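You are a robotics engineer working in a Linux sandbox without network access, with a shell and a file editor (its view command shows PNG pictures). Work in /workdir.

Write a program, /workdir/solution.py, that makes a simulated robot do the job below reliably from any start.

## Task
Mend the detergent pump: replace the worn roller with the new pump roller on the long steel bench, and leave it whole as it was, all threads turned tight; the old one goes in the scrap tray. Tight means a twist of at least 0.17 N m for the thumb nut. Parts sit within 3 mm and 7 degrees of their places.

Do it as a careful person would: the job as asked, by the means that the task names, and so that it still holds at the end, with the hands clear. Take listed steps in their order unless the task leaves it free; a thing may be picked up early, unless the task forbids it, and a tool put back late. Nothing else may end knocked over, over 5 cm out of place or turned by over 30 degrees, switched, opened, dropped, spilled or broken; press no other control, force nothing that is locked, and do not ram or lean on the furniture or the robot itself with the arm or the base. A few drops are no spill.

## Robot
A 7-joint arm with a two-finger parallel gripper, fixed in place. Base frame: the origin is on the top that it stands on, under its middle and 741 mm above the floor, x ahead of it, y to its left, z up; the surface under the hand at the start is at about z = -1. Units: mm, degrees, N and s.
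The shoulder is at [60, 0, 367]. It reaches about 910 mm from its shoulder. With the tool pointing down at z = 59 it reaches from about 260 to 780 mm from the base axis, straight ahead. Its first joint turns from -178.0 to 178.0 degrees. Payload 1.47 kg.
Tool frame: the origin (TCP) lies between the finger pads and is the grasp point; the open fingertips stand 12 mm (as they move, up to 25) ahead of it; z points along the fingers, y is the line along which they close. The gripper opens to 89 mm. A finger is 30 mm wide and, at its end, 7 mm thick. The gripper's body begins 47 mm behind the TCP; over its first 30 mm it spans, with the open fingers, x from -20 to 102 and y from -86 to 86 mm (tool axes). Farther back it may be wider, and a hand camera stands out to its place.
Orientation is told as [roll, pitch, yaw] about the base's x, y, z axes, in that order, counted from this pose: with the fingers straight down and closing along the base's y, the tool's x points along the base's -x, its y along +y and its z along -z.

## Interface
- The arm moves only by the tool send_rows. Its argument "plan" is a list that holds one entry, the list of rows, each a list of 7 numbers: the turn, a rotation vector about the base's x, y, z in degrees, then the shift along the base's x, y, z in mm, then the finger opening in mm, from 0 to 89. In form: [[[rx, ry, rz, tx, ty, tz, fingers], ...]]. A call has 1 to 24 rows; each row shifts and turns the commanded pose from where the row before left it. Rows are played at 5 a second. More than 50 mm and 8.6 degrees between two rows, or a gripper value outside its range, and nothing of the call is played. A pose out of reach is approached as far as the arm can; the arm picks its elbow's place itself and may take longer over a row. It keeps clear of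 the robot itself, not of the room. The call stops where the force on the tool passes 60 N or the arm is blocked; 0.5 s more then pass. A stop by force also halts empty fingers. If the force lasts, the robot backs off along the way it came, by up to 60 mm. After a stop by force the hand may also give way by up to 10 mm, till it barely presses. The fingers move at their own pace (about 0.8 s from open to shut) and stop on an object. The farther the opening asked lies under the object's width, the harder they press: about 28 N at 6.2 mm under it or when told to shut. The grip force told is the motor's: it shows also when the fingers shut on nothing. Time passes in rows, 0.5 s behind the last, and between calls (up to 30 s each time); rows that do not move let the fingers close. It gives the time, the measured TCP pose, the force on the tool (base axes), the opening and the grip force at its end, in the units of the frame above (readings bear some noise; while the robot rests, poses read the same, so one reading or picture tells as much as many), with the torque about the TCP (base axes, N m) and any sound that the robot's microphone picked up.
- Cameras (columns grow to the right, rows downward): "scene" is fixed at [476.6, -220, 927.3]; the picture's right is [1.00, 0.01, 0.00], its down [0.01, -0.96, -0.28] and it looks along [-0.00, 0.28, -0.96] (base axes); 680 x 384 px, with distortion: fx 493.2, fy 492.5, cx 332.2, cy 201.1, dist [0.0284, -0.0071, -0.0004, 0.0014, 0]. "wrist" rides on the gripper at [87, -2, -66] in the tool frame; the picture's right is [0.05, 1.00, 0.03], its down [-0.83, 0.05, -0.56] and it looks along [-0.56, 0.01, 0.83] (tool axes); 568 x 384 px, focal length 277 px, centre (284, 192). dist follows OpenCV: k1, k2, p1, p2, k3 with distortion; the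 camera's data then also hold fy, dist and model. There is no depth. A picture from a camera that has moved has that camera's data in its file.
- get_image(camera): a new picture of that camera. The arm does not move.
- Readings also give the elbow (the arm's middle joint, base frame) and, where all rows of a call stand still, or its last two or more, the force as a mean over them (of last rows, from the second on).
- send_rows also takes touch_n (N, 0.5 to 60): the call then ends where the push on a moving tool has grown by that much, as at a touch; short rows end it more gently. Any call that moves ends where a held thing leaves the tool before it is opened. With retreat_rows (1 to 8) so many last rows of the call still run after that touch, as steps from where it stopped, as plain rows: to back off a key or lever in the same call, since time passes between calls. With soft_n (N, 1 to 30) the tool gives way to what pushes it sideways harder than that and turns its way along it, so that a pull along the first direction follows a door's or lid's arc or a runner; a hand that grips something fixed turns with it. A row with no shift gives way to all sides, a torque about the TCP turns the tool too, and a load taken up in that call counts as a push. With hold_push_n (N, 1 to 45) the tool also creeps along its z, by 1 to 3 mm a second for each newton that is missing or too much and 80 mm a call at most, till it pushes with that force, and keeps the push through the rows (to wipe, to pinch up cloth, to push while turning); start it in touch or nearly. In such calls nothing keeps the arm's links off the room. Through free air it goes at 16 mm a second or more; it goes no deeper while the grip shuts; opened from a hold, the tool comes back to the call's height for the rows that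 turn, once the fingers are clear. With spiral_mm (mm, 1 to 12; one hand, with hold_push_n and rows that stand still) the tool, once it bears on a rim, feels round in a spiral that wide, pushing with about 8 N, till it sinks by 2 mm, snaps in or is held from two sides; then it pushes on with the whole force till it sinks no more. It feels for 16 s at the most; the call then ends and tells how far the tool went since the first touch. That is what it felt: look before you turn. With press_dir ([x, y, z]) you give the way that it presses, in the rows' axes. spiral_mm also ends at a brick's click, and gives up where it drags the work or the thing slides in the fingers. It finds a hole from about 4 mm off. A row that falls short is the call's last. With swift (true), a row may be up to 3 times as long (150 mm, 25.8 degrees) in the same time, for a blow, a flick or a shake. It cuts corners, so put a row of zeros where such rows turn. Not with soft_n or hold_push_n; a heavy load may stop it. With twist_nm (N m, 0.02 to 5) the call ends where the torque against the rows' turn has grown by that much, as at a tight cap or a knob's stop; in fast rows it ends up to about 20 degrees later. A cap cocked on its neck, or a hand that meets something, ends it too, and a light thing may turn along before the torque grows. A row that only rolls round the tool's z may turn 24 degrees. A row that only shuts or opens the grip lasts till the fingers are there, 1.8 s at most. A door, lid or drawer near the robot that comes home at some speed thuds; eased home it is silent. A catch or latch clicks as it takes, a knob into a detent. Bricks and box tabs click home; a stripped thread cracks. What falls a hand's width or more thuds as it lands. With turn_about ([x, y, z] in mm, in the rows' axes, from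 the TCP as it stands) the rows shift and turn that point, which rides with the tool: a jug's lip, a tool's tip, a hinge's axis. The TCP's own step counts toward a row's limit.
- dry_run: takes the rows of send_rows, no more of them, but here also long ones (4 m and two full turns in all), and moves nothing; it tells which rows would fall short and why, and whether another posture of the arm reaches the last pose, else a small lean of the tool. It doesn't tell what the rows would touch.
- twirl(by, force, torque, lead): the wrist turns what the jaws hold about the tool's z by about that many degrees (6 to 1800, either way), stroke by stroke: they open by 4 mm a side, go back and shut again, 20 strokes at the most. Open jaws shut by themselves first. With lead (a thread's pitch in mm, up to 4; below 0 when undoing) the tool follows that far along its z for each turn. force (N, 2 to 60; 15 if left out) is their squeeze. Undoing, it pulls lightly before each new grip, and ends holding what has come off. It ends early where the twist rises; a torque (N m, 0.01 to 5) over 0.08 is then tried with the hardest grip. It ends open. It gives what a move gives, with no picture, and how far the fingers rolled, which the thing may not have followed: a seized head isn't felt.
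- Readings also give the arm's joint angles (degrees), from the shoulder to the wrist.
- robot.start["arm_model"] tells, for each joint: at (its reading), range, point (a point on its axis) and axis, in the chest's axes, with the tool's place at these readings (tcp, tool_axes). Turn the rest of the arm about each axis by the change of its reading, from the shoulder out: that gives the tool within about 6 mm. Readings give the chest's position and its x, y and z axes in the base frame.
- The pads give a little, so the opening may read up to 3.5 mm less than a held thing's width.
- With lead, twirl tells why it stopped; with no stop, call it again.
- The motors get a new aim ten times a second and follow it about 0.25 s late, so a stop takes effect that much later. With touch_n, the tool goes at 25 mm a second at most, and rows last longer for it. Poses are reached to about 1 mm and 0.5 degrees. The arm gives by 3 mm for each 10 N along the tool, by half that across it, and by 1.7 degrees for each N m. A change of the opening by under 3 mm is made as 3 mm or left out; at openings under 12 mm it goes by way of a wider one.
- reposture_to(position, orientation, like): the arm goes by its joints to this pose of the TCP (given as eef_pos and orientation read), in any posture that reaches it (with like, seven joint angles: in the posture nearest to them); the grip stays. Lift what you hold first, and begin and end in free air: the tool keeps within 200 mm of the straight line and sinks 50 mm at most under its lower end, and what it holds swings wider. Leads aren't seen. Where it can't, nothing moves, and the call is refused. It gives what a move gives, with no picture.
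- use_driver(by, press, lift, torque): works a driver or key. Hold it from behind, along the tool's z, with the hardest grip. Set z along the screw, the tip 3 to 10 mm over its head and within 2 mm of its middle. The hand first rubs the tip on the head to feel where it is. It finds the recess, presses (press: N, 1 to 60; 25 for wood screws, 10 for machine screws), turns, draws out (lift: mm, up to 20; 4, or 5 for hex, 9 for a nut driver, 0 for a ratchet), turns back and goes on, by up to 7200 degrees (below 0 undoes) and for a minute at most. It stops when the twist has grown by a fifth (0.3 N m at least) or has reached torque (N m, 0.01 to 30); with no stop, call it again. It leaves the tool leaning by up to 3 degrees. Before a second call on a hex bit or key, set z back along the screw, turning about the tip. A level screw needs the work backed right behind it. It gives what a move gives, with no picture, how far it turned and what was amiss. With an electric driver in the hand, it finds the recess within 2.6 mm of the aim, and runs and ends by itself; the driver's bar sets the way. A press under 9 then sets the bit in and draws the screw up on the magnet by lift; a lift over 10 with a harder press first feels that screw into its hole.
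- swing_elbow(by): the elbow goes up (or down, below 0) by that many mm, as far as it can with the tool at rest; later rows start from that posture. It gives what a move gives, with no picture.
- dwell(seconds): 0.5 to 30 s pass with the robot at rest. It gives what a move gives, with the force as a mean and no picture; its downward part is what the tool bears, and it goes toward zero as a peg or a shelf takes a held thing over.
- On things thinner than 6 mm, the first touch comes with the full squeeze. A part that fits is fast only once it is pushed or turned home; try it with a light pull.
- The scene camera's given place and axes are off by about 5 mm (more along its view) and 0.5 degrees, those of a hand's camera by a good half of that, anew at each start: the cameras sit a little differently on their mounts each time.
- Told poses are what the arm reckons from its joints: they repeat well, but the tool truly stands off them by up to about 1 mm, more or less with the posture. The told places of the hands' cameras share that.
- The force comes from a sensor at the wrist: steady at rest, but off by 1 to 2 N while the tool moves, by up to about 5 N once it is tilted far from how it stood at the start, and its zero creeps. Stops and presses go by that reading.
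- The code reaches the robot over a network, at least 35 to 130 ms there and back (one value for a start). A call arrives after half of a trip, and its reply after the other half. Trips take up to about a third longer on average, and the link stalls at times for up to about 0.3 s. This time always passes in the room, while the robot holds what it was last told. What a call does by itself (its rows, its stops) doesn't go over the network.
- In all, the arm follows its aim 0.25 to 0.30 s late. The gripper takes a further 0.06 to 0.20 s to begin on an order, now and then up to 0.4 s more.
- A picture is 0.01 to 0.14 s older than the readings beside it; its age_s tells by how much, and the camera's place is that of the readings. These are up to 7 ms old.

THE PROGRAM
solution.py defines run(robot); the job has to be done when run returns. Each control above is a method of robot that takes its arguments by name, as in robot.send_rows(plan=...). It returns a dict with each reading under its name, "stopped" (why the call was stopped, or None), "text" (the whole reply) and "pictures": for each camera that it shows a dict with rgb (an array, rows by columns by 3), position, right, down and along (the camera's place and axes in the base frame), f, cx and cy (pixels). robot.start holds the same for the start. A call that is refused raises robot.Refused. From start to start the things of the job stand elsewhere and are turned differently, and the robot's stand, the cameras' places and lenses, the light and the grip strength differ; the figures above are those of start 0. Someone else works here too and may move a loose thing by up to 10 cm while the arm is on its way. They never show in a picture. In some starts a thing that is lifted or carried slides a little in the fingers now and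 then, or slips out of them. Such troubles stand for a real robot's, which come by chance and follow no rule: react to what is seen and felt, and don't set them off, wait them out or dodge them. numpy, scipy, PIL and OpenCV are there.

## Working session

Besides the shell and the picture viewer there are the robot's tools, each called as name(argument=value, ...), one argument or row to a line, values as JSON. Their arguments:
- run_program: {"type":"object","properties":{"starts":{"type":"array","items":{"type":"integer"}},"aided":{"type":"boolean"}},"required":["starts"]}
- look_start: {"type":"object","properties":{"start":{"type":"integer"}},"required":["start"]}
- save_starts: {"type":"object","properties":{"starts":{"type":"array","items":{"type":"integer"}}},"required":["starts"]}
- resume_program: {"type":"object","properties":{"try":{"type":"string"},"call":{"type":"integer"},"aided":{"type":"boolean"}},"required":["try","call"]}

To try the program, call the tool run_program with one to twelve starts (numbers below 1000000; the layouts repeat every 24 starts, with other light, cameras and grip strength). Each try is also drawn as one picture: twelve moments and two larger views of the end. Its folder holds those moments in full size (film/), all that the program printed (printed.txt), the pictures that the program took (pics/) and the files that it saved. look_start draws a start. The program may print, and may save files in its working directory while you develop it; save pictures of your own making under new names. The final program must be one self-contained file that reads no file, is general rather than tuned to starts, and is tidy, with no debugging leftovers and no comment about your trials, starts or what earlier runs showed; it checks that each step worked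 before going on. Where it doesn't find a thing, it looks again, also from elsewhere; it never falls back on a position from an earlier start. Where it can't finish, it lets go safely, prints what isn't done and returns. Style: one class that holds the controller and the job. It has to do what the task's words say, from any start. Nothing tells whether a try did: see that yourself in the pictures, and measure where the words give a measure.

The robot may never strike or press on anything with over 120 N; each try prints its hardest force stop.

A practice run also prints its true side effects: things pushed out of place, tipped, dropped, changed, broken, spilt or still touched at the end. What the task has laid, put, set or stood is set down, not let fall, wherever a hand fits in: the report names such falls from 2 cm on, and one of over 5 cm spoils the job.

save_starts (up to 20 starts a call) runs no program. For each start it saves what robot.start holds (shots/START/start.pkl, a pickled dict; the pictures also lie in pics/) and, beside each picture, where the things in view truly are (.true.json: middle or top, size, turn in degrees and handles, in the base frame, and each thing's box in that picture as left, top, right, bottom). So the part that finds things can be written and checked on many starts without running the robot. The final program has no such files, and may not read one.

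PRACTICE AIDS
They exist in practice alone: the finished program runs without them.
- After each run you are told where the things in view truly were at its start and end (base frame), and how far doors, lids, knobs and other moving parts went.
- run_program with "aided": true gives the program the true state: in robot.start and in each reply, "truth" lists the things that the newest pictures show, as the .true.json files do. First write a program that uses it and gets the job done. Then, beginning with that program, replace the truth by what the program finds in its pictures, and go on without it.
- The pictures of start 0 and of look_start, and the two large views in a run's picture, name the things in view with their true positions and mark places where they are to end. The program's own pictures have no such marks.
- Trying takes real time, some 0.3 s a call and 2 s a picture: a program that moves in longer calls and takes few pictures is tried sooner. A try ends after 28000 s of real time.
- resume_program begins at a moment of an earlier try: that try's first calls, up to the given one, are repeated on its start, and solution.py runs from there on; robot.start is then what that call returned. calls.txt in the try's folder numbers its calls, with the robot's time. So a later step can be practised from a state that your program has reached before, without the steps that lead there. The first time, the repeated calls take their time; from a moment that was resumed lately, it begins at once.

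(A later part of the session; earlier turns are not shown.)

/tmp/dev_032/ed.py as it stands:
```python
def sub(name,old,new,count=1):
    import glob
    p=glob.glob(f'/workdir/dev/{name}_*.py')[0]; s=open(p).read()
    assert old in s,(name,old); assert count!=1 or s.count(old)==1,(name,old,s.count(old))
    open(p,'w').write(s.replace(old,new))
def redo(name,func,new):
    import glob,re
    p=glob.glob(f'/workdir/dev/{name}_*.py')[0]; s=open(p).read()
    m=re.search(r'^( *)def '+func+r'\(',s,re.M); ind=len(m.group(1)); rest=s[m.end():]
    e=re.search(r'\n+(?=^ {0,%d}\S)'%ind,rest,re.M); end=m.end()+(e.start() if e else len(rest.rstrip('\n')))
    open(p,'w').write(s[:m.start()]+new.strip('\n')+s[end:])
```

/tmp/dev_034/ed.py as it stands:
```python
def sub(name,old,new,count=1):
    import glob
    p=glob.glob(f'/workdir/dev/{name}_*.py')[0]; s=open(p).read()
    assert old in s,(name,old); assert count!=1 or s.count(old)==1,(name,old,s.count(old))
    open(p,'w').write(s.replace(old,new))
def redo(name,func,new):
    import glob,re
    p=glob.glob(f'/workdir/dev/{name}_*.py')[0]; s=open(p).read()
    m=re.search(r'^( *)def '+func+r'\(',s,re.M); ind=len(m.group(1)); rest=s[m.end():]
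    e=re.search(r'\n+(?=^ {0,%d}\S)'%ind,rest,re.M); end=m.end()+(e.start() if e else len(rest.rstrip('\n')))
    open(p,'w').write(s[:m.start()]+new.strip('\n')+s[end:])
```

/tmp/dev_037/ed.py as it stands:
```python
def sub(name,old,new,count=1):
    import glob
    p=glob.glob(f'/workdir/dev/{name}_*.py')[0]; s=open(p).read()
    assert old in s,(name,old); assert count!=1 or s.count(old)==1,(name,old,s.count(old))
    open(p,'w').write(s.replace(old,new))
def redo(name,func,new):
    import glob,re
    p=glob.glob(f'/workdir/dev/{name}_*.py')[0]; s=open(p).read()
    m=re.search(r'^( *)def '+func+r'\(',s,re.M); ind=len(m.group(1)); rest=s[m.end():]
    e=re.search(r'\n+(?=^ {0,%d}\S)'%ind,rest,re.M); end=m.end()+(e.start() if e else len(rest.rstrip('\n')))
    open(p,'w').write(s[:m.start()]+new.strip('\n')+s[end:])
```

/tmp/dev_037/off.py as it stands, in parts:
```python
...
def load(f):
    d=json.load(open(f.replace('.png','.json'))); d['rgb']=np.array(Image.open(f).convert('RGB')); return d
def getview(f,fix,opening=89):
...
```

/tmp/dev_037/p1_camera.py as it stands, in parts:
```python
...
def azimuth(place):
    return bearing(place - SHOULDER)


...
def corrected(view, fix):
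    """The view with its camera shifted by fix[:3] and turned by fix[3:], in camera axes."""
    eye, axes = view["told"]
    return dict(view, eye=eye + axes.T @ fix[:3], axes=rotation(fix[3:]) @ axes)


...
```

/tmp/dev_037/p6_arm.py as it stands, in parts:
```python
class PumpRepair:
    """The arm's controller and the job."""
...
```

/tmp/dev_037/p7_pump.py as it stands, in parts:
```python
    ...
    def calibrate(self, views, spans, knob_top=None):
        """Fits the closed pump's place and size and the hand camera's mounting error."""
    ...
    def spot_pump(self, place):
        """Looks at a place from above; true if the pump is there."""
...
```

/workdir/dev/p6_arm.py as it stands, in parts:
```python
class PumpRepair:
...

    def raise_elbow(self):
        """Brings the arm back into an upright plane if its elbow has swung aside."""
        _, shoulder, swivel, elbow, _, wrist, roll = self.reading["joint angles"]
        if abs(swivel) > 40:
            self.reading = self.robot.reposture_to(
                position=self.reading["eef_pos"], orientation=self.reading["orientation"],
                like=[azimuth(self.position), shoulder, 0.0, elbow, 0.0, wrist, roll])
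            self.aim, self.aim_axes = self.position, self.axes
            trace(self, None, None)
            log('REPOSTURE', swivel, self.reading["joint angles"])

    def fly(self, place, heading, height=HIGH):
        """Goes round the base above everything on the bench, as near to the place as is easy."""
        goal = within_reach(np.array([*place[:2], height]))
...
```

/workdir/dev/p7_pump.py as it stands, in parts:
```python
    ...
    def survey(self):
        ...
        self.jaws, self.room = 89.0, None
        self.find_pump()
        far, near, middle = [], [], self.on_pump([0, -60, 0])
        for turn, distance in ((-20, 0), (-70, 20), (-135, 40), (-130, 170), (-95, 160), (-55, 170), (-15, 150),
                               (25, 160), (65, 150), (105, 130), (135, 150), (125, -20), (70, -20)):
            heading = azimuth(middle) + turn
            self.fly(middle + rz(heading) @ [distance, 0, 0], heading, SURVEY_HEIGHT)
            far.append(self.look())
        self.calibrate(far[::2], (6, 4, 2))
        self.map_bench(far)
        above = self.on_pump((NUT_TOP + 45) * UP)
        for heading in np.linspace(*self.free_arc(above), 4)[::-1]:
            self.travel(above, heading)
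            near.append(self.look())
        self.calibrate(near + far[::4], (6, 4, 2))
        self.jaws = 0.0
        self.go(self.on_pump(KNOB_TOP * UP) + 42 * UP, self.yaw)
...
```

View /workdir/dev/a.png

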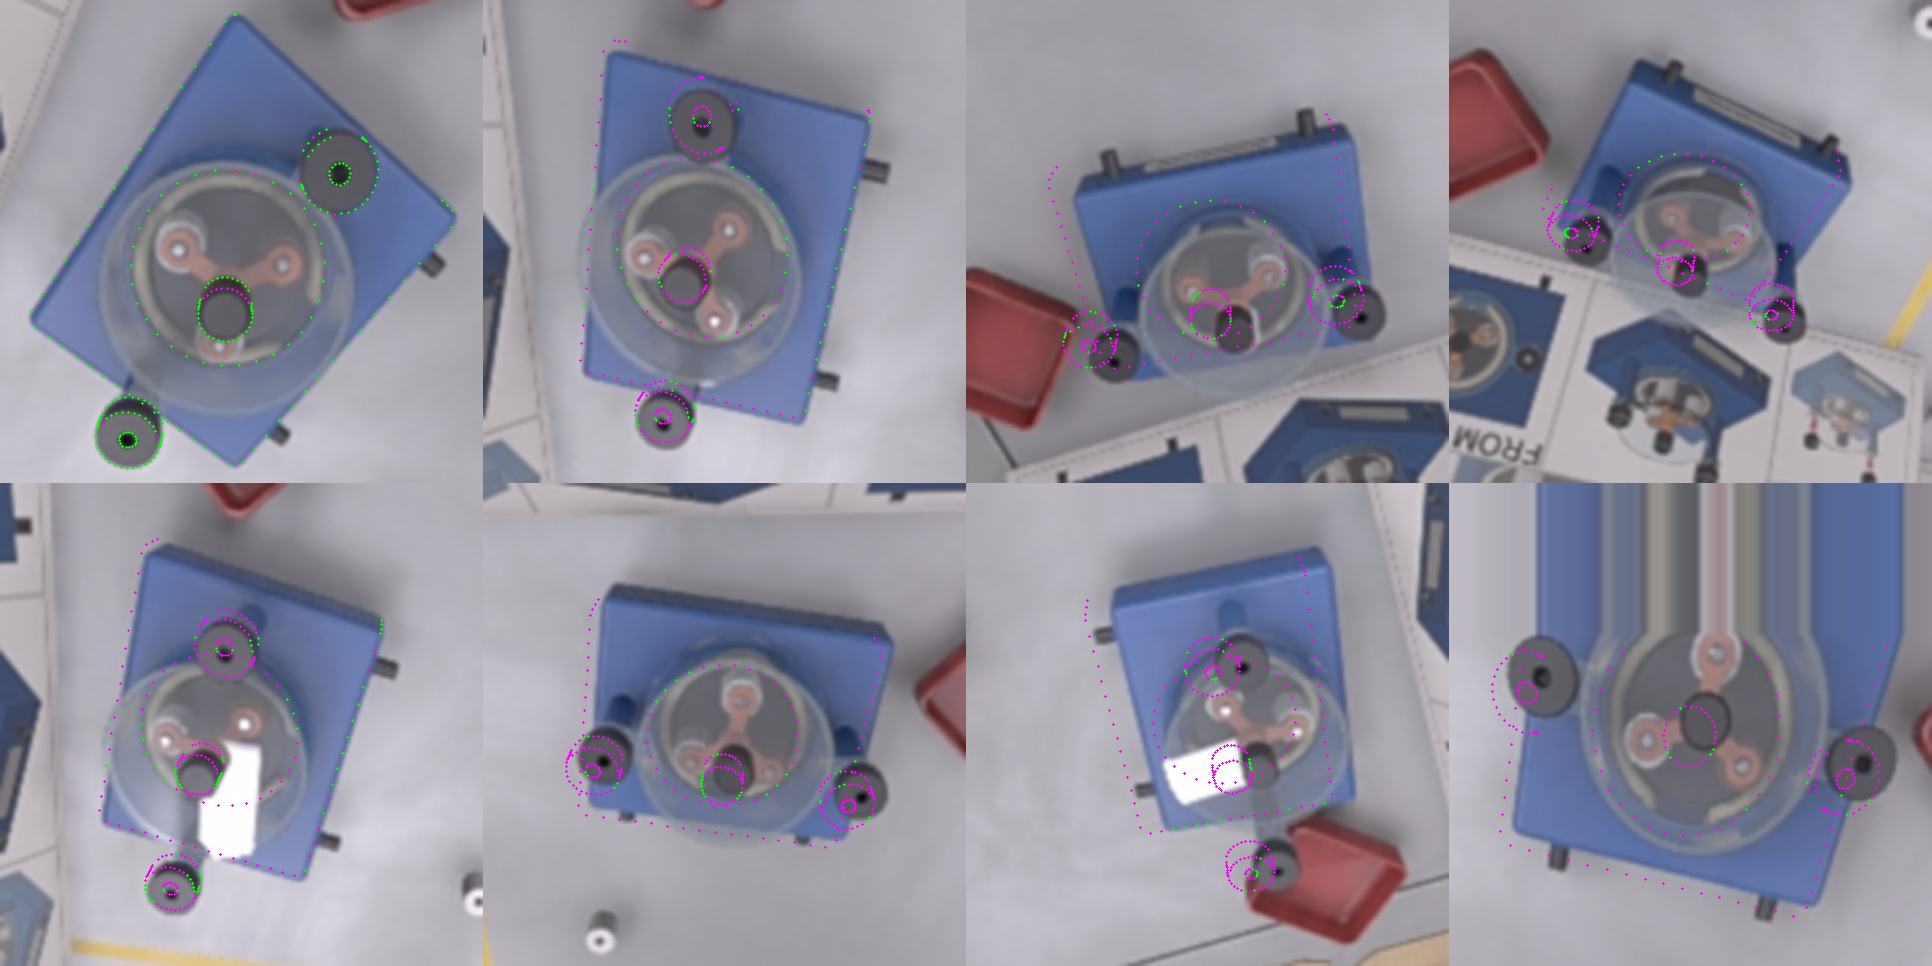

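```bash
cd /workdir && nproc && cat > dev/t_cal2.py <<'EOF'
exec(open('/workdir/dev/off.py').read())
cv2.setNumThreads(1)
LAST={}
def log(*a): LAST[a[0]]=a[1:]
def trace(*a): pass
def log_truth(*a): pass
exec(''.join(open(f).read() for f in sorted(glob.glob('/workdir/dev/p[6-9]_*.py'))))
class R: start=dict(eef_pos=[0,0,0],orientation=[0,0,0],opening=89)
SP=[(6,4,2),(12,8,6,4,2),(20,14,8,4,2,2),(24,16,12,8,6,4,2)]
def one(a):
    run,seed=a
    fs=sorted(glob.glob(f'{run}/pics/*_wrist.png'),key=lambda f:int(f.split('/')[-1].split('_')[0]))[1:15]
    if len(fs)<14: return None
    rng=np.random.default_rng(seed); extra=rng.normal(size=6)*[2,2,3,.45,.45,.45]*(seed%3>0)
    vs=[getview(f,np.zeros(6)) for f in fs]
    vs=[corrected(v,extra) for v in vs]; vs=[dict(v,told=(v['eye'],v['axes'])) for v in vs]
    out=[]
    j=PumpRepair(R); j.fly=lambda *a:None; j.look=lambda:vs[0]; j.aim=vs[0]['tcp']
    if not j.spot_pump(vs[0]['tcp']): return run,'nospot',extra.round(2)
    s=j.origin,j.yaw,j.scale
    for sp in SP:
        j.origin,j.yaw,j.scale=s; j.fix=np.zeros(6)
        try: j.calibrate(vs[1::2],sp)
        except RuntimeError: pass
        out.append(round(float(np.mean(LAST['views'][0])),2))
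    return run[5:],seed%3,out,j.fix.round(2).tolist()
if __name__=='__main__':
    from multiprocessing import Pool
    runs=sorted(glob.glob('runs/037_*')+glob.glob('runs/03[01]_*'))
    jobs=[(r,3*i+k) for i,r in enumerate(runs) for k in range(3)]
    with Pool(4) as p:
        for r in p.imap(one,jobs):
            if r: print(*r,flush=True)
EOF
OMP_NUM_THREADS=1 OPENBLAS_NUM_THREADS=1 timeout 570 python3 dev/t_cal2.py
```

```text
2
030_start76 0 [0.88, 0.88, 0.88, 0.88] [-0.34, 0.71, -1.54, 0.06, 0.24, -0.25]
030_start76 1 [0.88, 0.88, 0.88, 0.88] [-0.27, 0.11, -2.66, 0.51, -0.06, -0.42]
030_start76 2 [0.33, 0.88, 0.88, 0.88] [0.65, 2.35, 0.81, 1.0, -0.39, -0.7]
030_start79 0 [0.88, 0.87, 0.87, 0.87] [-0.59, 0.73, 0.79, 0.05, 0.3, -0.23]
030_start79 1 [0.88, 0.87, 0.88, 0.88] [-0.49, -0.17, -2.14, -0.21, 0.87, -0.29]
030_start79 2 [0.87, 0.87, 0.87, 0.87] [1.42, 2.11, 2.65, -0.05, -0.16, -0.26]
031_start24011 0 [0.86, 0.86, 0.86, 0.86] [-1.52, 0.82, -0.68, 0.04, -0.25, 0.37]
031_start24011 1 [0.86, 0.86, 0.86, 0.86] [-1.86, 0.97, -0.15, 0.36, -0.08, 0.77]
031_start24011 2 [0.86, 0.86, 0.86, 0.86] [0.33, 2.6, 3.95, 0.26, 0.6, 0.36]
031_start24012 0 [0.91, 0.91, 0.91, 0.91] [-1.52, 0.96, 1.27, -0.18, 0.14, 0.1]
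031_start24012 1 [0.91, 0.91, 0.91, 0.91] [0.3, 1.96, 3.77, -0.26, 0.21, 0.03]
031_start24012 2 [0.91, 0.91, 0.91, 0.91] [-1.73, -0.8, -2.88, -0.04, 0.26, 0.31]
031_start24013 0 [0.89, 0.89, 0.89, 0.89] [-0.95, 2.46, 3.66, -0.09, -0.09, 0.13]
031_start24013 1 [0.34, 0.89, 0.89, 0.89] [-3.23, 4.71, 6.07, -0.02, -0.51, 0.06]
031_start24013 2 [0.31, 0.33, 0.89, 0.89] [-2.05, 5.32, 9.1, 1.05, 0.11, -0.39]
031_start24014 0 [0.89, 0.89, 0.89, 0.89] [1.69, 1.75, 1.34, 0.1, -0.17, -0.08]
031_start24014 1 [0.4, 0.89, 0.89, 0.89] [3.4, 0.31, -1.9, -0.33, -0.92, 0.11]
031_start24014 2 [0.86, 0.89, 0.89, 0.89] [-0.93, 2.12, 2.18, 0.59, 0.63, -0.1]
031_start24015 0 [0.89, 0.89, 0.89, 0.89] [-1.51, 0.34, 0.76, 0.03, 0.16, 0.21]
031_start24015 1 [0.89, 0.89, 0.9, 0.89] [-0.94, -0.57, -1.05, 0.21, -0.16, 0.83]
031_start24015 2 [0.89, 0.89, 0.89, 0.89] [-0.85, -1.57, -3.69, -0.16, -0.03, 0.42]
031_start24016 0 [0.77, 0.77, 0.77, 0.77] [-1.93, -0.18, 0.68, -0.03, 0.34, 0.2]
031_start24016 1 [0.77, 0.77, 0.77, 0.77] [0.86, 1.54, 5.53, 0.25, -0.31, 0.86]
031_start24016 2 [0.31, 0.77, 0.77, 0.77] [-2.93, 0.36, 1.58, 0.83, 0.17, 1.08]
031_start24017 0 [0.89, 0.89, 0.89, 0.89] [-0.77, -0.97, -1.15, 0.18, 0.24, -0.4]
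031_start24017 1 [0.34, 0.89, 0.89, 0.89] [-1.04, -0.01, 1.13, 1.01, 0.28, -0.79]
031_start24017 2 [0.89, 0.89, 0.89, 0.89] [2.78, 0.4, -0.25, -0.33, -0.39, -0.24]
031_start24018 0 [0.89, 0.89, 0.89, 0.89] [-0.09, 0.07, -0.38, 0.18, -0.12, 0.16]
031_start24018 1 [0.89, 0.89, 0.89, 0.89] [2.19, 0.29, -0.1, 0.39, -0.27, -0.23]
031_start24018 2 [0.89, 0.89, 0.89, 0.89] [0.57, 0.16, -0.13, 0.25, -0.16, 0.25]
031_start24019 0 [0.91, 0.91, 0.91, 0.91] [1.26, -2.33, -4.02, -0.21, 0.13, -0.16]
031_start24019 1 [0.91, 0.91, 0.91, 0.91] [2.23, -2.69, -5.13, 0.14, -0.19, -0.26]
031_start24019 2 [0.38, 0.91, 0.91, 0.91] [-0.81, -3.16, -5.3, -0.49, 0.39, 0.62]
031_start24020 0 [0.91, 0.91, 0.91, 0.91] [2.35, -1.87, -3.57, -0.21, -0.24, -0.24]
031_start24020 1 [0.39, 0.91, 0.91, 0.91] [2.51, -2.17, -7.02, -0.4, -0.48, -0.13]
031_start24020 2 [0.28, 0.39, 0.91, 0.91] [4.84, -3.41, -7.14, -0.53, -0.85, -0.23]
031_start24021 0 [0.84, 0.84, 0.84, 0.84] [-2.18, 0.14, 0.63, -0.08, 0.1, -0.02]
031_start24021 1 [0.84, 0.84, 0.84, 0.84] [-2.83, 0.92, 3.17, -0.26, -0.2, -0.16]
031_start24021 2 [0.84, 0.84, 0.84, 0.84] [-3.69, -0.51, -0.73, -0.39, 0.06, -0.55]
031_start24022 0 [0.9, 0.89, 0.89, 0.89] [-0.49, -0.91, -0.6, -0.18, -0.1, 0.03]
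031_start24022 1 [0.89, 0.89, 0.9, 0.89] [0.75, 0.28, 2.04, -0.43, 0.23, 0.42]
031_start24022 2 [0.89, 0.89, 0.89, 0.89] [1.19, -1.35, -1.26, -0.36, 0.38, -0.47]
037_start48000 0 [0.88, 0.88, 0.88, 0.88] [0.29, 1.29, 4.07, 0.04, -0.01, 0.12]
037_start48000 1 [0.88, 0.88, 0.88, 0.88] [-0.85, 1.38, 4.82, 0.34, 0.81, -0.32]
037_start48000 2 [0.88, 0.88, 0.88, 0.88] [-1.52, 0.59, 2.66, -0.36, -0.25, -0.05]
037_start48001 0 [0.85, 0.85, 0.85, 0.85] [-1.37, 0.02, 0.23, -0.31, 0.1, 0.26]
037_start48001 1 [0.36, 0.85, 0.85, 0.85] [-1.97, -1.11, -1.28, -0.62, 0.45, 0.74]
037_start48001 2 [0.85, 0.85, 0.85, 0.85] [-1.65, 1.87, 5.05, 0.36, 0.55, 0.48]
037_start48002 0 [0.9, 0.9, 0.9, 0.9] [4.26, -2.22, -3.67, -0.02, -0.16, 0.07]
037_start48002 1 [0.9, 0.9, 0.9, 0.9] [3.25, -3.43, -5.4, 0.52, -0.19, 0.03]
037_start48002 2 [0.36, 0.9, 0.9, 0.9] [4.04, -1.77, -3.87, 0.52, -0.82, 0.18]
037_start48003 0 [0.38, 0.89, 0.89, 0.89] [-4.63, -1.11, -0.36, -0.25, 0.42, 0.01]
037_start48003 1 [0.89, 0.89, 0.89, 0.89] [-2.98, -1.3, -0.55, -0.22, 0.28, -0.27]
037_start48003 2 [0.36, 0.89, 0.89, 0.89] [-5.14, -0.57, -0.66, 0.12, 0.89, -0.22]
037_start48005 0 [0.83, 0.83, 0.83, 0.83] [-0.22, 0.66, 1.35, -0.0, 0.03, 0.2]
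037_start48005 1 [0.32, 0.82, 0.83, 0.82] [0.24, 2.19, 6.25, 0.54, 0.3, 0.27]
037_start48005 2 [0.83, 0.83, 0.82, 0.83] [0.95, -1.52, -4.72, -0.08, 0.35, 0.4]
037_start48006 0 [0.9, 0.9, 0.9, 0.9] [-1.25, 0.49, 2.79, 0.04, 0.08, -0.06]
037_start48006 1 [0.38, 0.9, 0.9, 0.9] [-0.86, 1.14, 2.44, 0.51, 0.81, -0.38]
037_start48006 2 [0.9, 0.9, 0.9, 0.9] [0.07, 2.16, 6.03, 0.25, 0.42, 0.03]
037_start48007 0 [0.9, 0.9, 0.9, 0.9] [0.37, 0.12, -0.41, -0.07, 0.22, 0.09]
037_start48007 1 [0.9, 0.9, 0.9, 0.9] [2.03, 0.94, 2.24, -0.3, -0.31, -0.4]
037_start48007 2 [0.9, 0.9, 0.9, 0.9] [1.93, -0.39, -2.4, 0.52, 0.43, 0.37]
037_start48008 0 [0.89, 0.89, 0.89, 0.89] [0.99, 0.21, -0.1, -0.14, 0.09, -0.21]
037_start48008 1 [0.89, 0.89, 0.89, 0.89] [2.73, 0.37, 0.2, 0.0, -0.48, -0.54]
037_start48008 2 [0.89, 0.89, 0.89, 0.89] [-1.45, -1.03, -2.58, -0.19, -0.34, -0.49]
037_start48009 0 [0.9, 0.9, 0.9, 0.9] [2.2, -0.94, 2.4, -0.15, -0.19, -0.06]
037_start48009 1 [0.9, 0.9, 0.9, 0.9] [2.64, -0.29, 2.44, 0.03, -0.77, 0.56]
037_start48009 2 [0.9, 0.9, 0.9, 0.9] [2.42, -1.37, 1.91, -0.13, -0.38, -0.26]
037_start48010 0 [0.9, 0.9, 0.89, 0.9] [-0.85, -1.26, -4.62, -0.08, -0.2, 0.07]
037_start48010 1 [0.9, 0.89, 0.89, 0.89] [0.89, -1.8, -5.0, -0.21, -0.41, 0.9]
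037_start48010 2 [0.9, 0.9, 0.9, 0.9] [-1.58, -1.76, -6.41, -0.01, 0.16, 0.2]
037_start48011 0 [0.86, 0.86, 0.86, 0.86] [3.55, -0.64, -2.86, 0.04, -0.08, -0.1]
037_start48011 1 [0.34, 0.86, 0.86, 0.86] [4.57, -2.97, -7.33, -0.24, -0.56, 0.54]
037_start48011 2 [0.86, 0.86, 0.86, 0.86] [3.18, -0.85, -6.12, 0.58, -0.31, -0.03]
```

```bash
cd /workdir && cat runs/037_start48004/calls.txt | cut -c1-260; cat runs/037_start48004/printed.txt | cut -c1-300; grep -h REPOSTURE runs/*/log.txt | head -40; grep -l REPOSTURE runs/*/log.txt
```

```text
1 0.1 s get_image
2 3.2 s send_rows
3 3.3 s get_image
4 6.5 s send_rows
5 6.5 s get_image
6 9.6 s send_rows
7 9.7 s get_image
8 12.8 s send_rows
9 13.9 s send_rows
10 15.0 s send_rows
11 16.1 s send_rows
Stopped, as it found no way there; nothing moved. Not done: find the pump, take off the first thumb nut, take off the second thumb nut, take off the cover, take off the retainer, find the worn roller, put the worn roller in the scrap tray, fit the new roller, refit the retainer, refit the cover, fas
The hand is not clear, as it found no way there; nothing moved.
REPOSTURE -46.3 [25.6, -19.4, -4.4, 135.3, -1.6, 64.1, -157.9] @2
REPOSTURE 25.1 [36.1, 7.2, 7.2, 96.3, -0.8, 76.4, -90.4] @36
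REPOSTURE -30.7 [37.6, -10.2, 0.5, 126.6, 0.1, 63.3, 53.9] @120
REPOSTURE 28.4 [36.1, -9.7, 2.1, 125.9, 0.4, 64.2, 66.8] @130
REPOSTURE 40.3 [73.4, 6.4, -5.7, 117.9, -40.2, 94.8, 138.8] @154
REPOSTURE -25.9 [21.7, 30.8, -0.7, 73.6, 0.0, 75.7, -0.1] @158
REPOSTURE -23.8 [16.2, 21.8, -5.0, 87.2, 1.6, 71.1, 120.0] @168
REPOSTURE 23.5 [28.6, 44.2, 2.4, 51.6, -1.7, 84.3, -40.8] @175
REPOSTURE -31.0 [17.4, 21.9, -6.5, 87.2, 2.4, 71.1, 119.7] @195
REPOSTURE 22.5 [28.9, 44.0, 1.7, 52.2, -1.1, 83.9, -41.1] @202
REPOSTURE -29.3 [16.2, 21.8, -5.1, 87.2, 2.2, 71.1, 119.9] @222
REPOSTURE 23.2 [29.1, 43.8, 1.7, 52.4, -1.5, 83.8, -40.6] @229
REPOSTURE 34.4 [13.0, 16.1, 5.9, 95.4, -1.8, 68.7, 2.5] @258
REPOSTURE 21.9 [11.7, 10.7, 6.1, 102.6, -1.3, 66.5, 1.1] @292
REPOSTURE 100.8 [80.5, -14.9, -69.1, 135.7, 65.3, 33.1, -109.1] @321
REPOSTURE -48.0 [20.6, 7.7, -0.4, 106.3, 0.3, 66.0, -44.9] @326
REPOSTURE -25.0 [21.4, 11.1, -3.1, 101.9, 0.7, 67.2, -0.2] @360
REPOSTURE -20.3 [24.7, 26.1, -0.5, 79.3, -5.5, 98.9, -12.8] @706
REPOSTURE 20.4 [86.7, 13.5, 6.6, 88.3, -1.7, 78.2, -49.6] @33
REPOSTURE -27.9 [95.1, -20.1, 0.9, 135.8, 0.3, 64.3, -27.1] @133
REPOSTURE 44.8 [87.9, -22.5, 6.3, 137.8, 2.8, 64.3, -7.4] @178
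REPOSTURE -47.8 [67.0, 16.3, 0.4, 94.9, -0.1, 68.8, -17.9] @380
REPOSTURE 62.8 [33.1, 31.0, 22.6, 88.0, 40.6, 83.8, -118.0] @406
REPOSTURE 21.6 [69.4, 11.3, 2.5, 101.8, -0.7, 66.8, 0.5] @410
REPOSTURE -27.3 [68.4, 12.9, -0.3, 99.5, 0.1, 67.6, -77.6] @438
REPOSTURE 63.1 [58.1, 9.0, 11.6, 104.9, -1.9, 66.1, -14.8] @490
REPOSTURE -35.8 [66.5, 13.0, 1.7, 99.4, 0.3, 66.8, -10.5] @552
REPOSTURE 65.0 [58.3, 9.0, 11.2, 104.9, -1.8, 66.2, -14.9] @590
REPOSTURE 71.6 [33.1, 30.1, 22.4, 89.3, 41.1, 82.9, -118.6] @616
REPOSTURE 42.9 [86.4, -27.1, 9.2, 141.2, 4.9, 65.6, 57.0] @184
REPOSTURE 106.1 [52.1, -4.6, 7.7, 120.4, 0.4, 64.4, 86.7] @242
REPOSTURE 120.3 [83.6, -20.1, -0.3, 135.8, 0.0, 64.2, 35.4] @290
REPOSTURE -57.9 [60.6, -4.8, -0.7, 121.1, 0.1, 63.5, -21.8] @321
REPOSTURE 119.8 [83.5, -19.8, -0.2, 135.4, 0.1, 64.6, 35.5] @408
REPOSTURE -46.3 [25.1, -19.6, -3.9, 135.5, -1.4, 63.9, -158.1] @2
REPOSTURE -69.9 [61.5, -7.9, -46.4, 121.6, -6.5, 63.8, -47.0] @203
REPOSTURE -66.1 [21.2, -5.1, -8.1, 121.5, -0.8, 63.6, -51.7] @249
REPOSTURE 104.5 [11.3, -4.7, 1.6, 120.8, 0.1, 64.1, -52.1] @309
REPOSTURE 43.1 [7.5, -20.4, 10.5, 135.8, 4.3, 64.2, -4.0] @447
REPOSTURE 51.3 [6.6, -14.2, 11.8, 130.3, 3.2, 63.3, -126.6] @553
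runs/024_start36/log.txt
runs/024_start4/log.txt
runs/025_start21/log.txt
runs/025_start36/log.txt
runs/025_start4/log.txt
runs/025_start9/log.txt
runs/026_start36/log.txt
runs/026_start4/log.txt
runs/026_start41/log.txt
runs/026_start42/log.txt
runs/026_start44/log.txt
runs/026_start45/log.txt
runs/026_start46/log.txt
runs/026_start48/log.txt
runs/026_start49/log.txt
runs/027_start52/log.txt
runs/027_start54/log.txt
runs/027_start59/log.txt
runs/028_start60/log.txt
runs/028_start62/log.txt
runs/028_start64/log.txt
runs/028_start65/log.txt
runs/028_start67/log.txt
runs/028_start69/log.txt
runs/028_start70/log.txt
runs/030_start76/log.txt
runs/032_start24012/log.txt
runs/032_start53/log.txt
runs/032_start66/log.txt
runs/032_start69/log.txt
runs/032_start81/log.txt
runs/033_start44/log.txt
runs/033_start52/log.txt
runs/033_start53/log.txt
runs/033_start60/log.txt
runs/033_start69/log.txt
runs/034_start52/log.txt
runs/034_start69/log.txt
runs/034_start81/log.txt
runs/035_start36/log.txt
runs/035_start43/log.txt
runs/035_start47/log.txt
runs/035_start51/log.txt
runs/035_start56/log.txt
runs/035_start59/log.txt
```

View /workdir/runs/037_start48004/film.png

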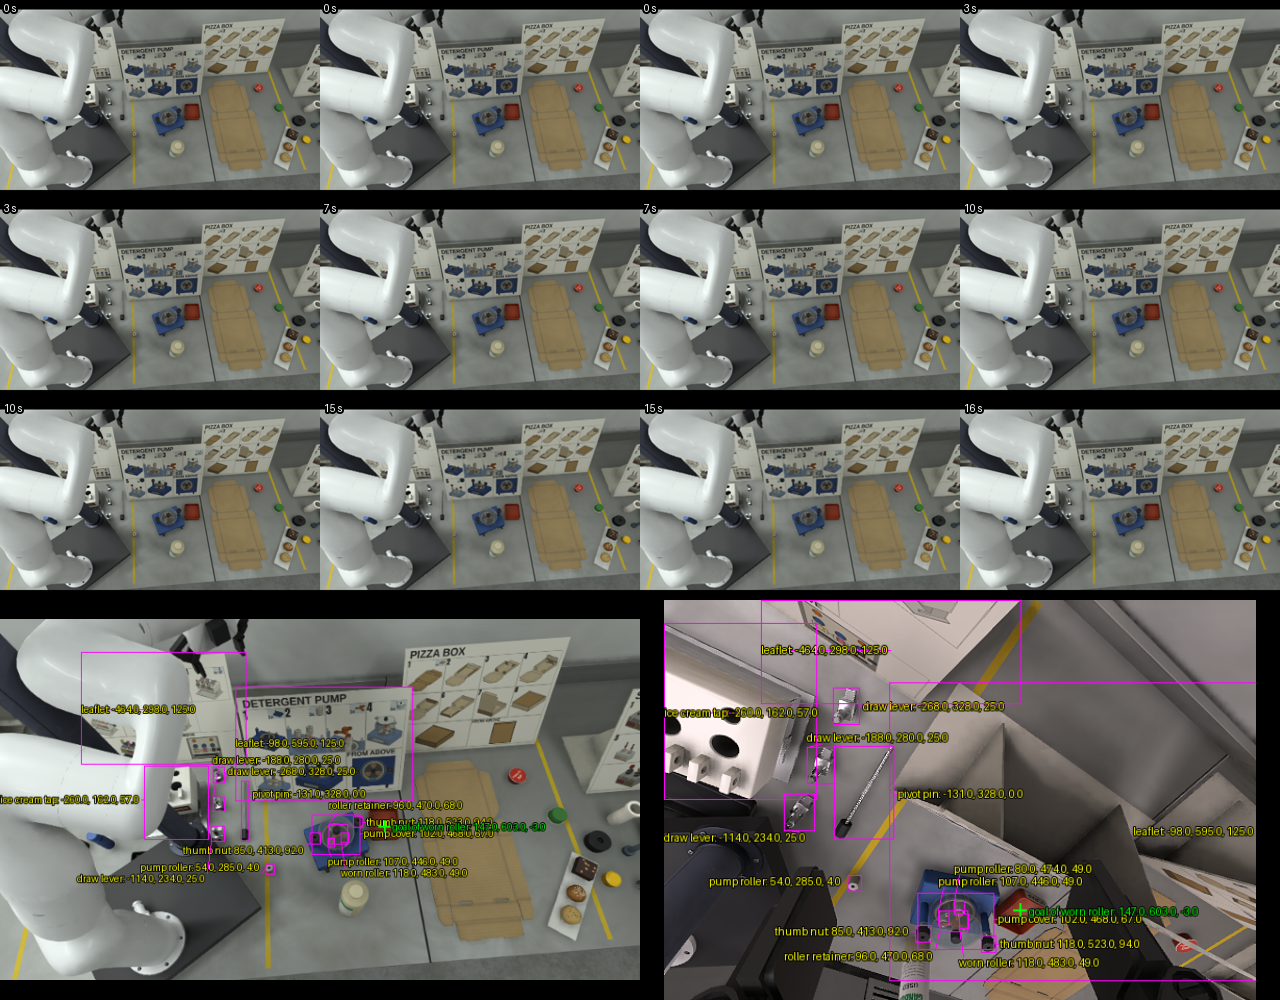

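save_starts(
  starts=[48004],
)

```text
shots/48004: start.pkl, pics/000_scene.true.json, pics/000_wrist.true.json
```

```bash
cd /workdir && python3 -c "
import pickle,glob,numpy as np
for f in sorted(glob.glob('shots/*/start.pkl'),key=lambda f:int(f.split('/')[1])):
    s=pickle.load(open(f,'rb')); p=s['eef_pos']; print(f.split('/')[1],p,s['orientation'],s['joint angles'],round(np.degrees(np.arctan2(p[1],p[0]-60))),round(np.hypot(p[1],p[0]-60)))
"; head -5 runs/026_start4/trace.txt runs/030_start76/trace.txt | cut -c1-250
```

```text
0 [399.6, -230.9, 355.2] [0.0, 0.0, 0.0] [-47.0, -12.5, 11.8, 125.2, 2.8, 67.1, 143.5] -34 411
1 [187.1, 421.8, 325.1] [0.0, 0.0, 0.0] [67.2, -5.3, 5.8, 123.1, 0.6, 62.2, -107.3] 73 441
2 [-62.9, -511.5, 319.5] [0.0, 0.0, 0.0] [-99.9, 11.1, -4.0, 104.5, 0.8, 64.4, 75.9] -104 526
3 [160.3, 374.3, 311.6] [0.0, 0.0, 0.1] [67.9, -14.8, 6.7, 134.9, 2.0, 59.8, -106.7] 75 388
4 [32.4, 446.0, 256.9] [0.0, 0.0, -0.1] [85.6, 0.7, 7.9, 128.3, -0.1, 50.9, -86.3] 94 447
5 [-112.8, -349.3, 334.2] [0.0, 0.0, 0.1] [-122.4, -15.6, 5.6, 131.8, 1.7, 63.7, 62.2] -116 390
6 [24.1, -517.0, 349.0] [0.0, 0.0, 0.0] [-89.9, 8.5, -4.4, 102.9, 0.7, 68.6, 85.5] -94 518
7 [249.2, -370.9, 341.3] [0.0, 0.0, 0.0] [-67.0, -10.6, 3.8, 125.9, 0.8, 64.7, 116.4] -63 416
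8 [220.3, -396.0, 345.2] [0.1, 0.0, 0.0] [-71.6, -8.6, 3.5, 123.3, 0.6, 65.4, 111.5] -68 427
9 [364.1, 304.7, 302.2] [0.0, 0.0, 0.0] [38.3, -5.8, 6.6, 127.6, 0.8, 58.2, -135.5] 45 430
10 [474.7, 244.9, 280.8] [0.0, 0.0, 0.1] [10.1, 5.4, 21.0, 118.9, -2.3, 56.1, -147.8] 31 482
11 [-50.0, 459.9, 257.4] [0.0, 0.0, 0.0] [97.2, 5.3, 6.4, 122.7, -0.8, 52.0, -76.0] 103 473
12 [262.5, 422.9, 341.8] [-0.1, 0.0, 0.0] [58.8, -0.6, 5.6, 115.2, 0.1, 65.5, -115.7] 64 469
13 [473.9, 246.0, 263.8] [0.0, 0.0, 0.0] [7.9, 6.8, 23.4, 120.3, -3.4, 53.5, -146.8] 31 481
14 [451.3, 285.1, 338.8] [0.0, 0.1, -0.1] [29.0, 2.4, 7.2, 112.2, -0.3, 65.5, -143.6] 36 484
15 [-34.4, 487.0, 342.7] [0.0, 0.0, 0.0] [95.4, 4.5, 5.8, 109.1, -0.5, 66.5, -78.7] 101 496
16 [251.4, 454.3, 294.5] [0.0, 0.0, -0.1] [61.4, 6.3, 5.9, 114.9, -0.8, 58.8, -112.2] 67 493
17 [461.4, 270.2, 292.8] [0.1, -0.1, -0.1] [17.6, 4.8, 16.8, 117.3, -1.6, 58.0, -144.8] 34 484
18 [262.9, -421.0, 309.2] [-0.1, 0.0, 0.1] [-64.3, 0.6, 0.1, 119.3, 0.0, 60.0, 115.7] -64 467
19 [117.7, 513.5, 328.0] [0.0, 0.0, -0.1] [78.3, 9.0, 5.7, 105.9, -1.0, 65.2, -95.6] 84 517
20 [347.3, 316.9, 264.7] [0.0, 0.0, -0.1] [42.0, -3.4, 5.7, 131.6, 0.4, 51.8, -132.4] 48 428
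21 [273.2, 443.0, 305.6] [0.0, 0.0, 0.0] [58.4, 5.3, 6.1, 114.2, -0.7, 60.5, -115.2] 64 492
22 [114.2, -384.7, 277.2] [0.0, -0.1, -0.1] [-87.3, -12.0, 5.1, 138.3, 1.4, 53.7, 96.9] -82 388
23 [428.1, 300.2, 305.4] [0.0, 0.0, 0.0] [32.9, 2.3, 6.4, 117.9, -0.3, 59.8, -140.5] 39 475
24 [437.1, -8.7, 319.4] [0.0, 0.1, 0.1] [76.0, -46.6, -62.8, 132.7, -41.5, 77.2, -146.1] -1 377
25 [332.9, 228.9, 259.4] [0.0, 0.0, 0.0] [44.7, -16.8, -4.6, 146.0, -1.7, 50.8, -138.6] 40 356
26 [17.7, -445.0, 350.8] [-0.1, 0.0, 0.2] [-97.2, -5.2, 1.7, 118.8, 0.2, 66.3, 84.3] -95 447
27 [-98.9, 430.9, 356.3] [0.0, 0.0, 0.0] [103.4, -3.0, 6.7, 115.5, 0.4, 67.5, -70.1] 110 459
28 [-185.6, 305.5, 350.3] [-0.1, 0.0, 0.0] [136.7, -15.8, -7.3, 129.2, -2.1, 66.6, -49.4] 129 392
29 [440.6, -176.5, 334.1] [0.1, 0.0, -0.1] [-50.7, -10.7, 24.3, 126.2, 4.9, 63.6, 151.2] -25 420
30 [255.3, -426.9, 298.4] [0.0, 0.0, 0.0] [-64.0, 1.7, -1.4, 119.9, 0.0, 58.4, 114.5] -65 469
31 [117.9, -478.0, 267.5] [0.1, -0.1, -0.3] [-81.5, 6.1, -1.8, 119.9, 0.4, 54.1, 96.8] -83 481
32 [118.1, -440.8, 272.2] [0.0, 0.0, 0.0] [-83.2, -1.0, 0.7, 127.6, 0.0, 53.4, 97.5] -82 445
33 [-204.2, 485.3, 315.8] [0.0, 0.0, 0.0] [102.8, 17.0, 18.1, 98.1, -5.7, 65.8, -57.6] 119 553
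34 [200.0, 396.8, 273.1] [0.0, 0.1, 0.0] [64.7, -5.5, 5.7, 132.3, 0.7, 53.2, -110.0] 71 421
35 [270.7, 451.1, 322.4] [0.0, 0.0, 0.0] [58.9, 5.6, 6.3, 111.0, -0.7, 63.3, -114.5] 65 498
36 [406.1, 131.1, 334.1] [0.0, 0.0, 0.1] [74.0, -29.4, -46.3, 134.4, -22.4, 68.5, -139.8] 21 370
37 [26.1, 472.6, 282.9] [-0.1, -0.1, 0.1] [87.9, 3.6, 6.3, 120.3, -0.5, 56.3, -85.6] 94 474
38 [412.5, 118.6, 327.6] [0.0, 0.0, 0.1] [74.4, -29.8, -48.9, 134.7, -23.8, 67.8, -141.0] 19 372
39 [261.0, 243.3, 327.4] [-0.1, 0.0, -0.2] [43.5, -30.7, 6.2, 145.1, 3.4, 65.7, -132.5] 50 316
48004 [-282.3, 452.9, 359.4] [0.1, -0.1, -0.1] [92.5, 23.3, 43.3, 87.8, -16.4, 75.4, -42.3] 127 568
==> runs/026_start4/trace.txt <==
1 pic [32.4, 446.0, 256.9] [0.0, 0.0, -0.1] 88.9
2 t3 n3 [0.0, 0.0, 0.0, 78.1] 89  > [31.9, 445.9, 335.1] e [-0.5, -0.1, 0.1] o [0.1, 0.1, -0.1] F [0.2, 0.0, -0.1] T -0.01 g 88.9 j [85, -5, 9, 121, 1, 64, -87] 
3 t6 n13 [-96.5, 82.6, 29.0, 0.0] 89  > [115.2, 475.0, 334.4] e [0.2, 0.0, -0.6] o [-0.1, -0.1, -96.7] F [-0.1, 0.1, -0.3] T 0.0 g 88.9 j [76, 2, 8, 114, 0, 65, 0] 
4 t7 n1 [0.0, 0.0, 0.0, 0.0] 89  > [115.0, 475.0, 334.7] e [0.0, 0.0, -0.3] o [-0.1, -0.1, -96.6] F [-0.1, -0.2, 0.0] T -0.01 g 88.9 j [76, 1, 8, 114, 0, 65, 0] 
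5 pic [115.0, 475.0, 334.7] [-0.1, -0.1, -96.6] 88.9

==> runs/030_start76/trace.txt <==
1 pic [333.4, 256.8, 292.9] [0.0, 0.0, 0.0] 89.0
2 t3 n2 [0.0, 0.0, 0.0, 42.1] 89  > [333.7, 256.5, 334.7] e [0.3, -0.3, -0.3] o [0.0, 0.0, 0.0] F [0.1, -0.1, 0.0] T -0.01 g 89.0 j [39, -18, 3, 134, 1, 64, -138] 
3 t5 n4 [20.7, -86.8, 123.5, 0.0] 89  > [245.8, 380.6, 334.6] e [-0.8, 0.3, -0.4] o [0.0, 0.1, 20.6] F [-0.1, -0.4, 0.0] T -0.01 g 89.0 j [49, -9, 14, 125, 2, 64, -139] 
4 t8 n15 [-116.2, -141.6, 89.7, 0.0] 89  > [104.6, 469.9, 334.9] e [-0.4, -0.1, -0.1] o [0.2, -0.1, -95.5] F [0.0, -0.3, 0.1] T 0.0 g 89.0 j [52, 0, 32, 115, 0, 64, 0] 
5 t9 n1 [0.0, 0.0, 0.0, 0.0] 89  > [105.0, 469.6, 334.8] e [0.0, -0.4, -0.2] o [0.1, -0.1, -95.4] F [0.0, -0.5, 0.0] T 0.01 g 89.0 j [52, 0, 32, 115, 0, 64, 0] 
```

```bash
cd /workdir && python3 - <<'EOF'
exec(open('/workdir/dev/ed.py').read())
sub('p7','self.calibrate(far[::2], (6, 4, 2))','self.calibrate(far[::2], (24, 16, 12, 8, 6, 4, 2))')
redo('p6','raise_elbow','''
    def raise_elbow(self):
        """Brings the arm back into an upright plane if its elbow has swung aside and there is a way."""
        _, shoulder, swivel, elbow, _, wrist, roll = self.reading["joint angles"]
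        if abs(swivel) > 40:
            with suppress(self.robot.Refused):
                self.reading = self.robot.reposture_to(
                    position=self.reading["eef_pos"], orientation=self.reading["orientation"],
                    like=[azimuth(self.position), shoulder, 0.0, elbow, 0.0, wrist, roll])
                self.aim, self.aim_axes = self.position, self.axes
                trace(self, None, None)
            log('REPOSTURE', swivel, self.reading["joint angles"])
''')
EOF
sed -n '/def withdraw/,$p' dev/p9_job.py
```

```text
    def withdraw(self):
        """Takes the hand up and away, after setting down whatever it still holds."""
        if self.held:
            self.lower(self.aim[2], step=4.6)
            self.let_go("lost")
        self.fly(self.aim, self.heading)

    def run(self):
        first, second = self.nuts
        steps = [("find the pump", self.survey),
                 ("take off the first thumb nut", self.set_aside, first),
                 ("take off the second thumb nut", self.set_aside, second),
                 ("take off the cover", self.set_aside, self.cover),
                 ("take off the retainer", self.set_aside, self.retainer),
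                 ("find the worn roller", self.find_worn_seat),
                 ("put the worn roller in the scrap tray", self.scrap, self.worn),
                 ("fit the new roller", self.refit, self.new),
                 ("refit the retainer", self.refit, self.retainer),
                 ("refit the cover", self.refit, self.cover),
                 ("fasten the second thumb nut", self.fasten, second),
                 ("fasten the first thumb nut", self.fasten, first)]
        for done, (_, *step) in enumerate(steps):
            trouble = self.persist(*step)
            if trouble:
                print(f"Stopped, as {trouble}. Not done: {', '.join(left[0] for left in steps[done:])}.")
                self.persist(self.recover)
                break
        trouble = self.persist(self.withdraw)
        if trouble:
            print(f"The hand is not clear, as {trouble}.")


def run(robot):
    PumpRepair(robot).run()
```

save_starts(
  starts=[96000,96001,96002,96003,96004,96005,96006,96007,96008,96009,96010,96011,96012,96013,96014,96015,96016,96017,96018,96019],
)

```text
shots/96000: start.pkl, pics/000_scene.true.json, pics/000_wrist.true.json
shots/96001: start.pkl, pics/000_scene.true.json, pics/000_wrist.true.json
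shots/96002: start.pkl, pics/000_scene.true.json, pics/000_wrist.true.json
shots/96003: start.pkl, pics/000_scene.true.json, pics/000_wrist.true.json
shots/96004: start.pkl, pics/000_scene.true.json, pics/000_wrist.true.json
shots/96005: start.pkl, pics/000_scene.true.json, pics/000_wrist.true.json
shots/96006: start.pkl, pics/000_scene.true.json, pics/000_wrist.true.json
shots/96007: start.pkl, pics/000_scene.true.json, pics/000_wrist.true.json
shots/96008: start.pkl, pics/000_scene.true.json, pics/000_wrist.true.json
shots/96009: start.pkl, pics/000_scene.true.json, pics/000_wrist.true.json
shots/96010: start.pkl, pics/000_scene.true.json, pics/000_wrist.true.json
shots/96011: start.pkl, pics/000_scene.true.json, pics/000_wrist.true.json
shots/96012: start.pkl, pics/000_scene.true.json, pics/000_wrist.true.json
shots/96013: start.pkl, pics/000_scene.true.json, pics/000_wrist.true.json
shots/96014: start.pkl, pics/000_scene.true.json, pics/000_wrist.true.json
shots/96015: start.pkl, pics/000_scene.true.json, pics/000_wrist.true.json
shots/96016: start.pkl, pics/000_scene.true.json, pics/000_wrist.true.json
shots/96017: start.pkl, pics/000_scene.true.json, pics/000_wrist.true.json
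shots/96018: start.pkl, pics/000_scene.true.json, pics/000_wrist.true.json
shots/96019: start.pkl, pics/000_scene.true.json, pics/000_wrist.true.json
```

save_starts(
  starts=[96020,96021,96022,96023,96024,96025,96026,96027,96028,96029,96030,96031,96032,96033,96034,96035,96036,96037,96038,96039],
)

```text
shots/96020: start.pkl, pics/000_scene.true.json, pics/000_wrist.true.json
shots/96021: start.pkl, pics/000_scene.true.json, pics/000_wrist.true.json
shots/96022: start.pkl, pics/000_scene.true.json, pics/000_wrist.true.json
shots/96023: start.pkl, pics/000_scene.true.json, pics/000_wrist.true.json
shots/96024: start.pkl, pics/000_scene.true.json, pics/000_wrist.true.json
shots/96025: start.pkl, pics/000_scene.true.json, pics/000_wrist.true.json
shots/96026: start.pkl, pics/000_scene.true.json, pics/000_wrist.true.json
shots/96027: start.pkl, pics/000_scene.true.json, pics/000_wrist.true.json
shots/96028: start.pkl, pics/000_scene.true.json, pics/000_wrist.true.json
shots/96029: start.pkl, pics/000_scene.true.json, pics/000_wrist.true.json
shots/96030: start.pkl, pics/000_scene.true.json, pics/000_wrist.true.json
shots/96031: start.pkl, pics/000_scene.true.json, pics/000_wrist.true.json
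shots/96032: start.pkl, pics/000_scene.true.json, pics/000_wrist.true.json
shots/96033: start.pkl, pics/000_scene.true.json, pics/000_wrist.true.json
shots/96034: start.pkl, pics/000_scene.true.json, pics/000_wrist.true.json
shots/96035: start.pkl, pics/000_scene.true.json, pics/000_wrist.true.json
shots/96036: start.pkl, pics/000_scene.true.json, pics/000_wrist.true.json
shots/96037: start.pkl, pics/000_scene.true.json, pics/000_wrist.true.json
shots/96038: start.pkl, pics/000_scene.true.json, pics/000_wrist.true.json
shots/96039: start.pkl, pics/000_scene.true.json, pics/000_wrist.true.json
```

save_starts(
  starts=[96040,96041,96042,96043,96044,96045,96046,96047,96048,96049,96050,96051,96052,96053,96054,96055,96056,96057,96058,96059],
)

```text
shots/96040: start.pkl, pics/000_scene.true.json, pics/000_wrist.true.json
shots/96041: start.pkl, pics/000_scene.true.json, pics/000_wrist.true.json
shots/96042: start.pkl, pics/000_scene.true.json, pics/000_wrist.true.json
shots/96043: start.pkl, pics/000_scene.true.json, pics/000_wrist.true.json
shots/96044: start.pkl, pics/000_scene.true.json, pics/000_wrist.true.json
shots/96045: start.pkl, pics/000_scene.true.json, pics/000_wrist.true.json
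shots/96046: start.pkl, pics/000_scene.true.json, pics/000_wrist.true.json
shots/96047: start.pkl, pics/000_scene.true.json, pics/000_wrist.true.json
shots/96048: start.pkl, pics/000_scene.true.json, pics/000_wrist.true.json
shots/96049: start.pkl, pics/000_scene.true.json, pics/000_wrist.true.json
shots/96050: start.pkl, pics/000_scene.true.json, pics/000_wrist.true.json
shots/96051: start.pkl, pics/000_scene.true.json, pics/000_wrist.true.json
shots/96052: start.pkl, pics/000_scene.true.json, pics/000_wrist.true.json
shots/96053: start.pkl, pics/000_scene.true.json, pics/000_wrist.true.json
shots/96054: start.pkl, pics/000_scene.true.json, pics/000_wrist.true.json
shots/96055: start.pkl, pics/000_scene.true.json, pics/000_wrist.true.json
shots/96056: start.pkl, pics/000_scene.true.json, pics/000_wrist.true.json
shots/96057: start.pkl, pics/000_scene.true.json, pics/000_wrist.true.json
shots/96058: start.pkl, pics/000_scene.true.json, pics/000_wrist.true.json
shots/96059: start.pkl, pics/000_scene.true.json, pics/000_wrist.true.json
```

save_starts(
  starts=[96060,96061,96062,96063,96064,96065,96066,96067,96068,96069,96070,96071,96072,96073,96074,96075,96076,96077,96078,96079],
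)

```text
shots/96060: start.pkl, pics/000_scene.true.json, pics/000_wrist.true.json
shots/96061: start.pkl, pics/000_scene.true.json, pics/000_wrist.true.json
shots/96062: start.pkl, pics/000_scene.true.json, pics/000_wrist.true.json
shots/96063: start.pkl, pics/000_scene.true.json, pics/000_wrist.true.json
shots/96064: start.pkl, pics/000_scene.true.json, pics/000_wrist.true.json
shots/96065: start.pkl, pics/000_scene.true.json, pics/000_wrist.true.json
shots/96066: start.pkl, pics/000_scene.true.json, pics/000_wrist.true.json
shots/96067: start.pkl, pics/000_scene.true.json, pics/000_wrist.true.json
shots/96068: start.pkl, pics/000_scene.true.json, pics/000_wrist.true.json
shots/96069: start.pkl, pics/000_scene.true.json, pics/000_wrist.true.json
shots/96070: start.pkl, pics/000_scene.true.json, pics/000_wrist.true.json
shots/96071: start.pkl, pics/000_scene.true.json, pics/000_wrist.true.json
shots/96072: start.pkl, pics/000_scene.true.json, pics/000_wrist.true.json
shots/96073: start.pkl, pics/000_scene.true.json, pics/000_wrist.true.json
shots/96074: start.pkl, pics/000_scene.true.json, pics/000_wrist.true.json
shots/96075: start.pkl, pics/000_scene.true.json, pics/000_wrist.true.json
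shots/96076: start.pkl, pics/000_scene.true.json, pics/000_wrist.true.json
shots/96077: start.pkl, pics/000_scene.true.json, pics/000_wrist.true.json
shots/96078: start.pkl, pics/000_scene.true.json, pics/000_wrist.true.json
shots/96079: start.pkl, pics/000_scene.true.json, pics/000_wrist.true.json
```

save_starts(
  starts=[96080,96081,96082,96083,96084,96085,96086,96087,96088,96089,96090,96091,96092,96093,96094,96095,96096,96097,96098,96099],
)

```text
shots/96080: start.pkl, pics/000_scene.true.json, pics/000_wrist.true.json
shots/96081: start.pkl, pics/000_scene.true.json, pics/000_wrist.true.json
shots/96082: start.pkl, pics/000_scene.true.json, pics/000_wrist.true.json
shots/96083: start.pkl, pics/000_scene.true.json, pics/000_wrist.true.json
shots/96084: start.pkl, pics/000_scene.true.json, pics/000_wrist.true.json
shots/96085: start.pkl, pics/000_scene.true.json, pics/000_wrist.true.json
shots/96086: start.pkl, pics/000_scene.true.json, pics/000_wrist.true.json
shots/96087: start.pkl, pics/000_scene.true.json, pics/000_wrist.true.json
shots/96088: start.pkl, pics/000_scene.true.json, pics/000_wrist.true.json
shots/96089: start.pkl, pics/000_scene.true.json, pics/000_wrist.true.json
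shots/96090: start.pkl, pics/000_scene.true.json, pics/000_wrist.true.json
shots/96091: start.pkl, pics/000_scene.true.json, pics/000_wrist.true.json
start 96092: the simulator could not run this start; take another
shots/96093: start.pkl, pics/000_scene.true.json, pics/000_wrist.true.json
shots/96094: start.pkl, pics/000_scene.true.json, pics/000_wrist.true.json
shots/96095: start.pkl, pics/000_scene.true.json, pics/000_wrist.true.json
shots/96096: start.pkl, pics/000_scene.true.json, pics/000_wrist.true.json
shots/96097: start.pkl, pics/000_scene.true.json, pics/000_wrist.true.json
shots/96098: start.pkl, pics/000_scene.true.json, pics/000_wrist.true.json
shots/96099: start.pkl, pics/000_scene.true.json, pics/000_wrist.true.json
```

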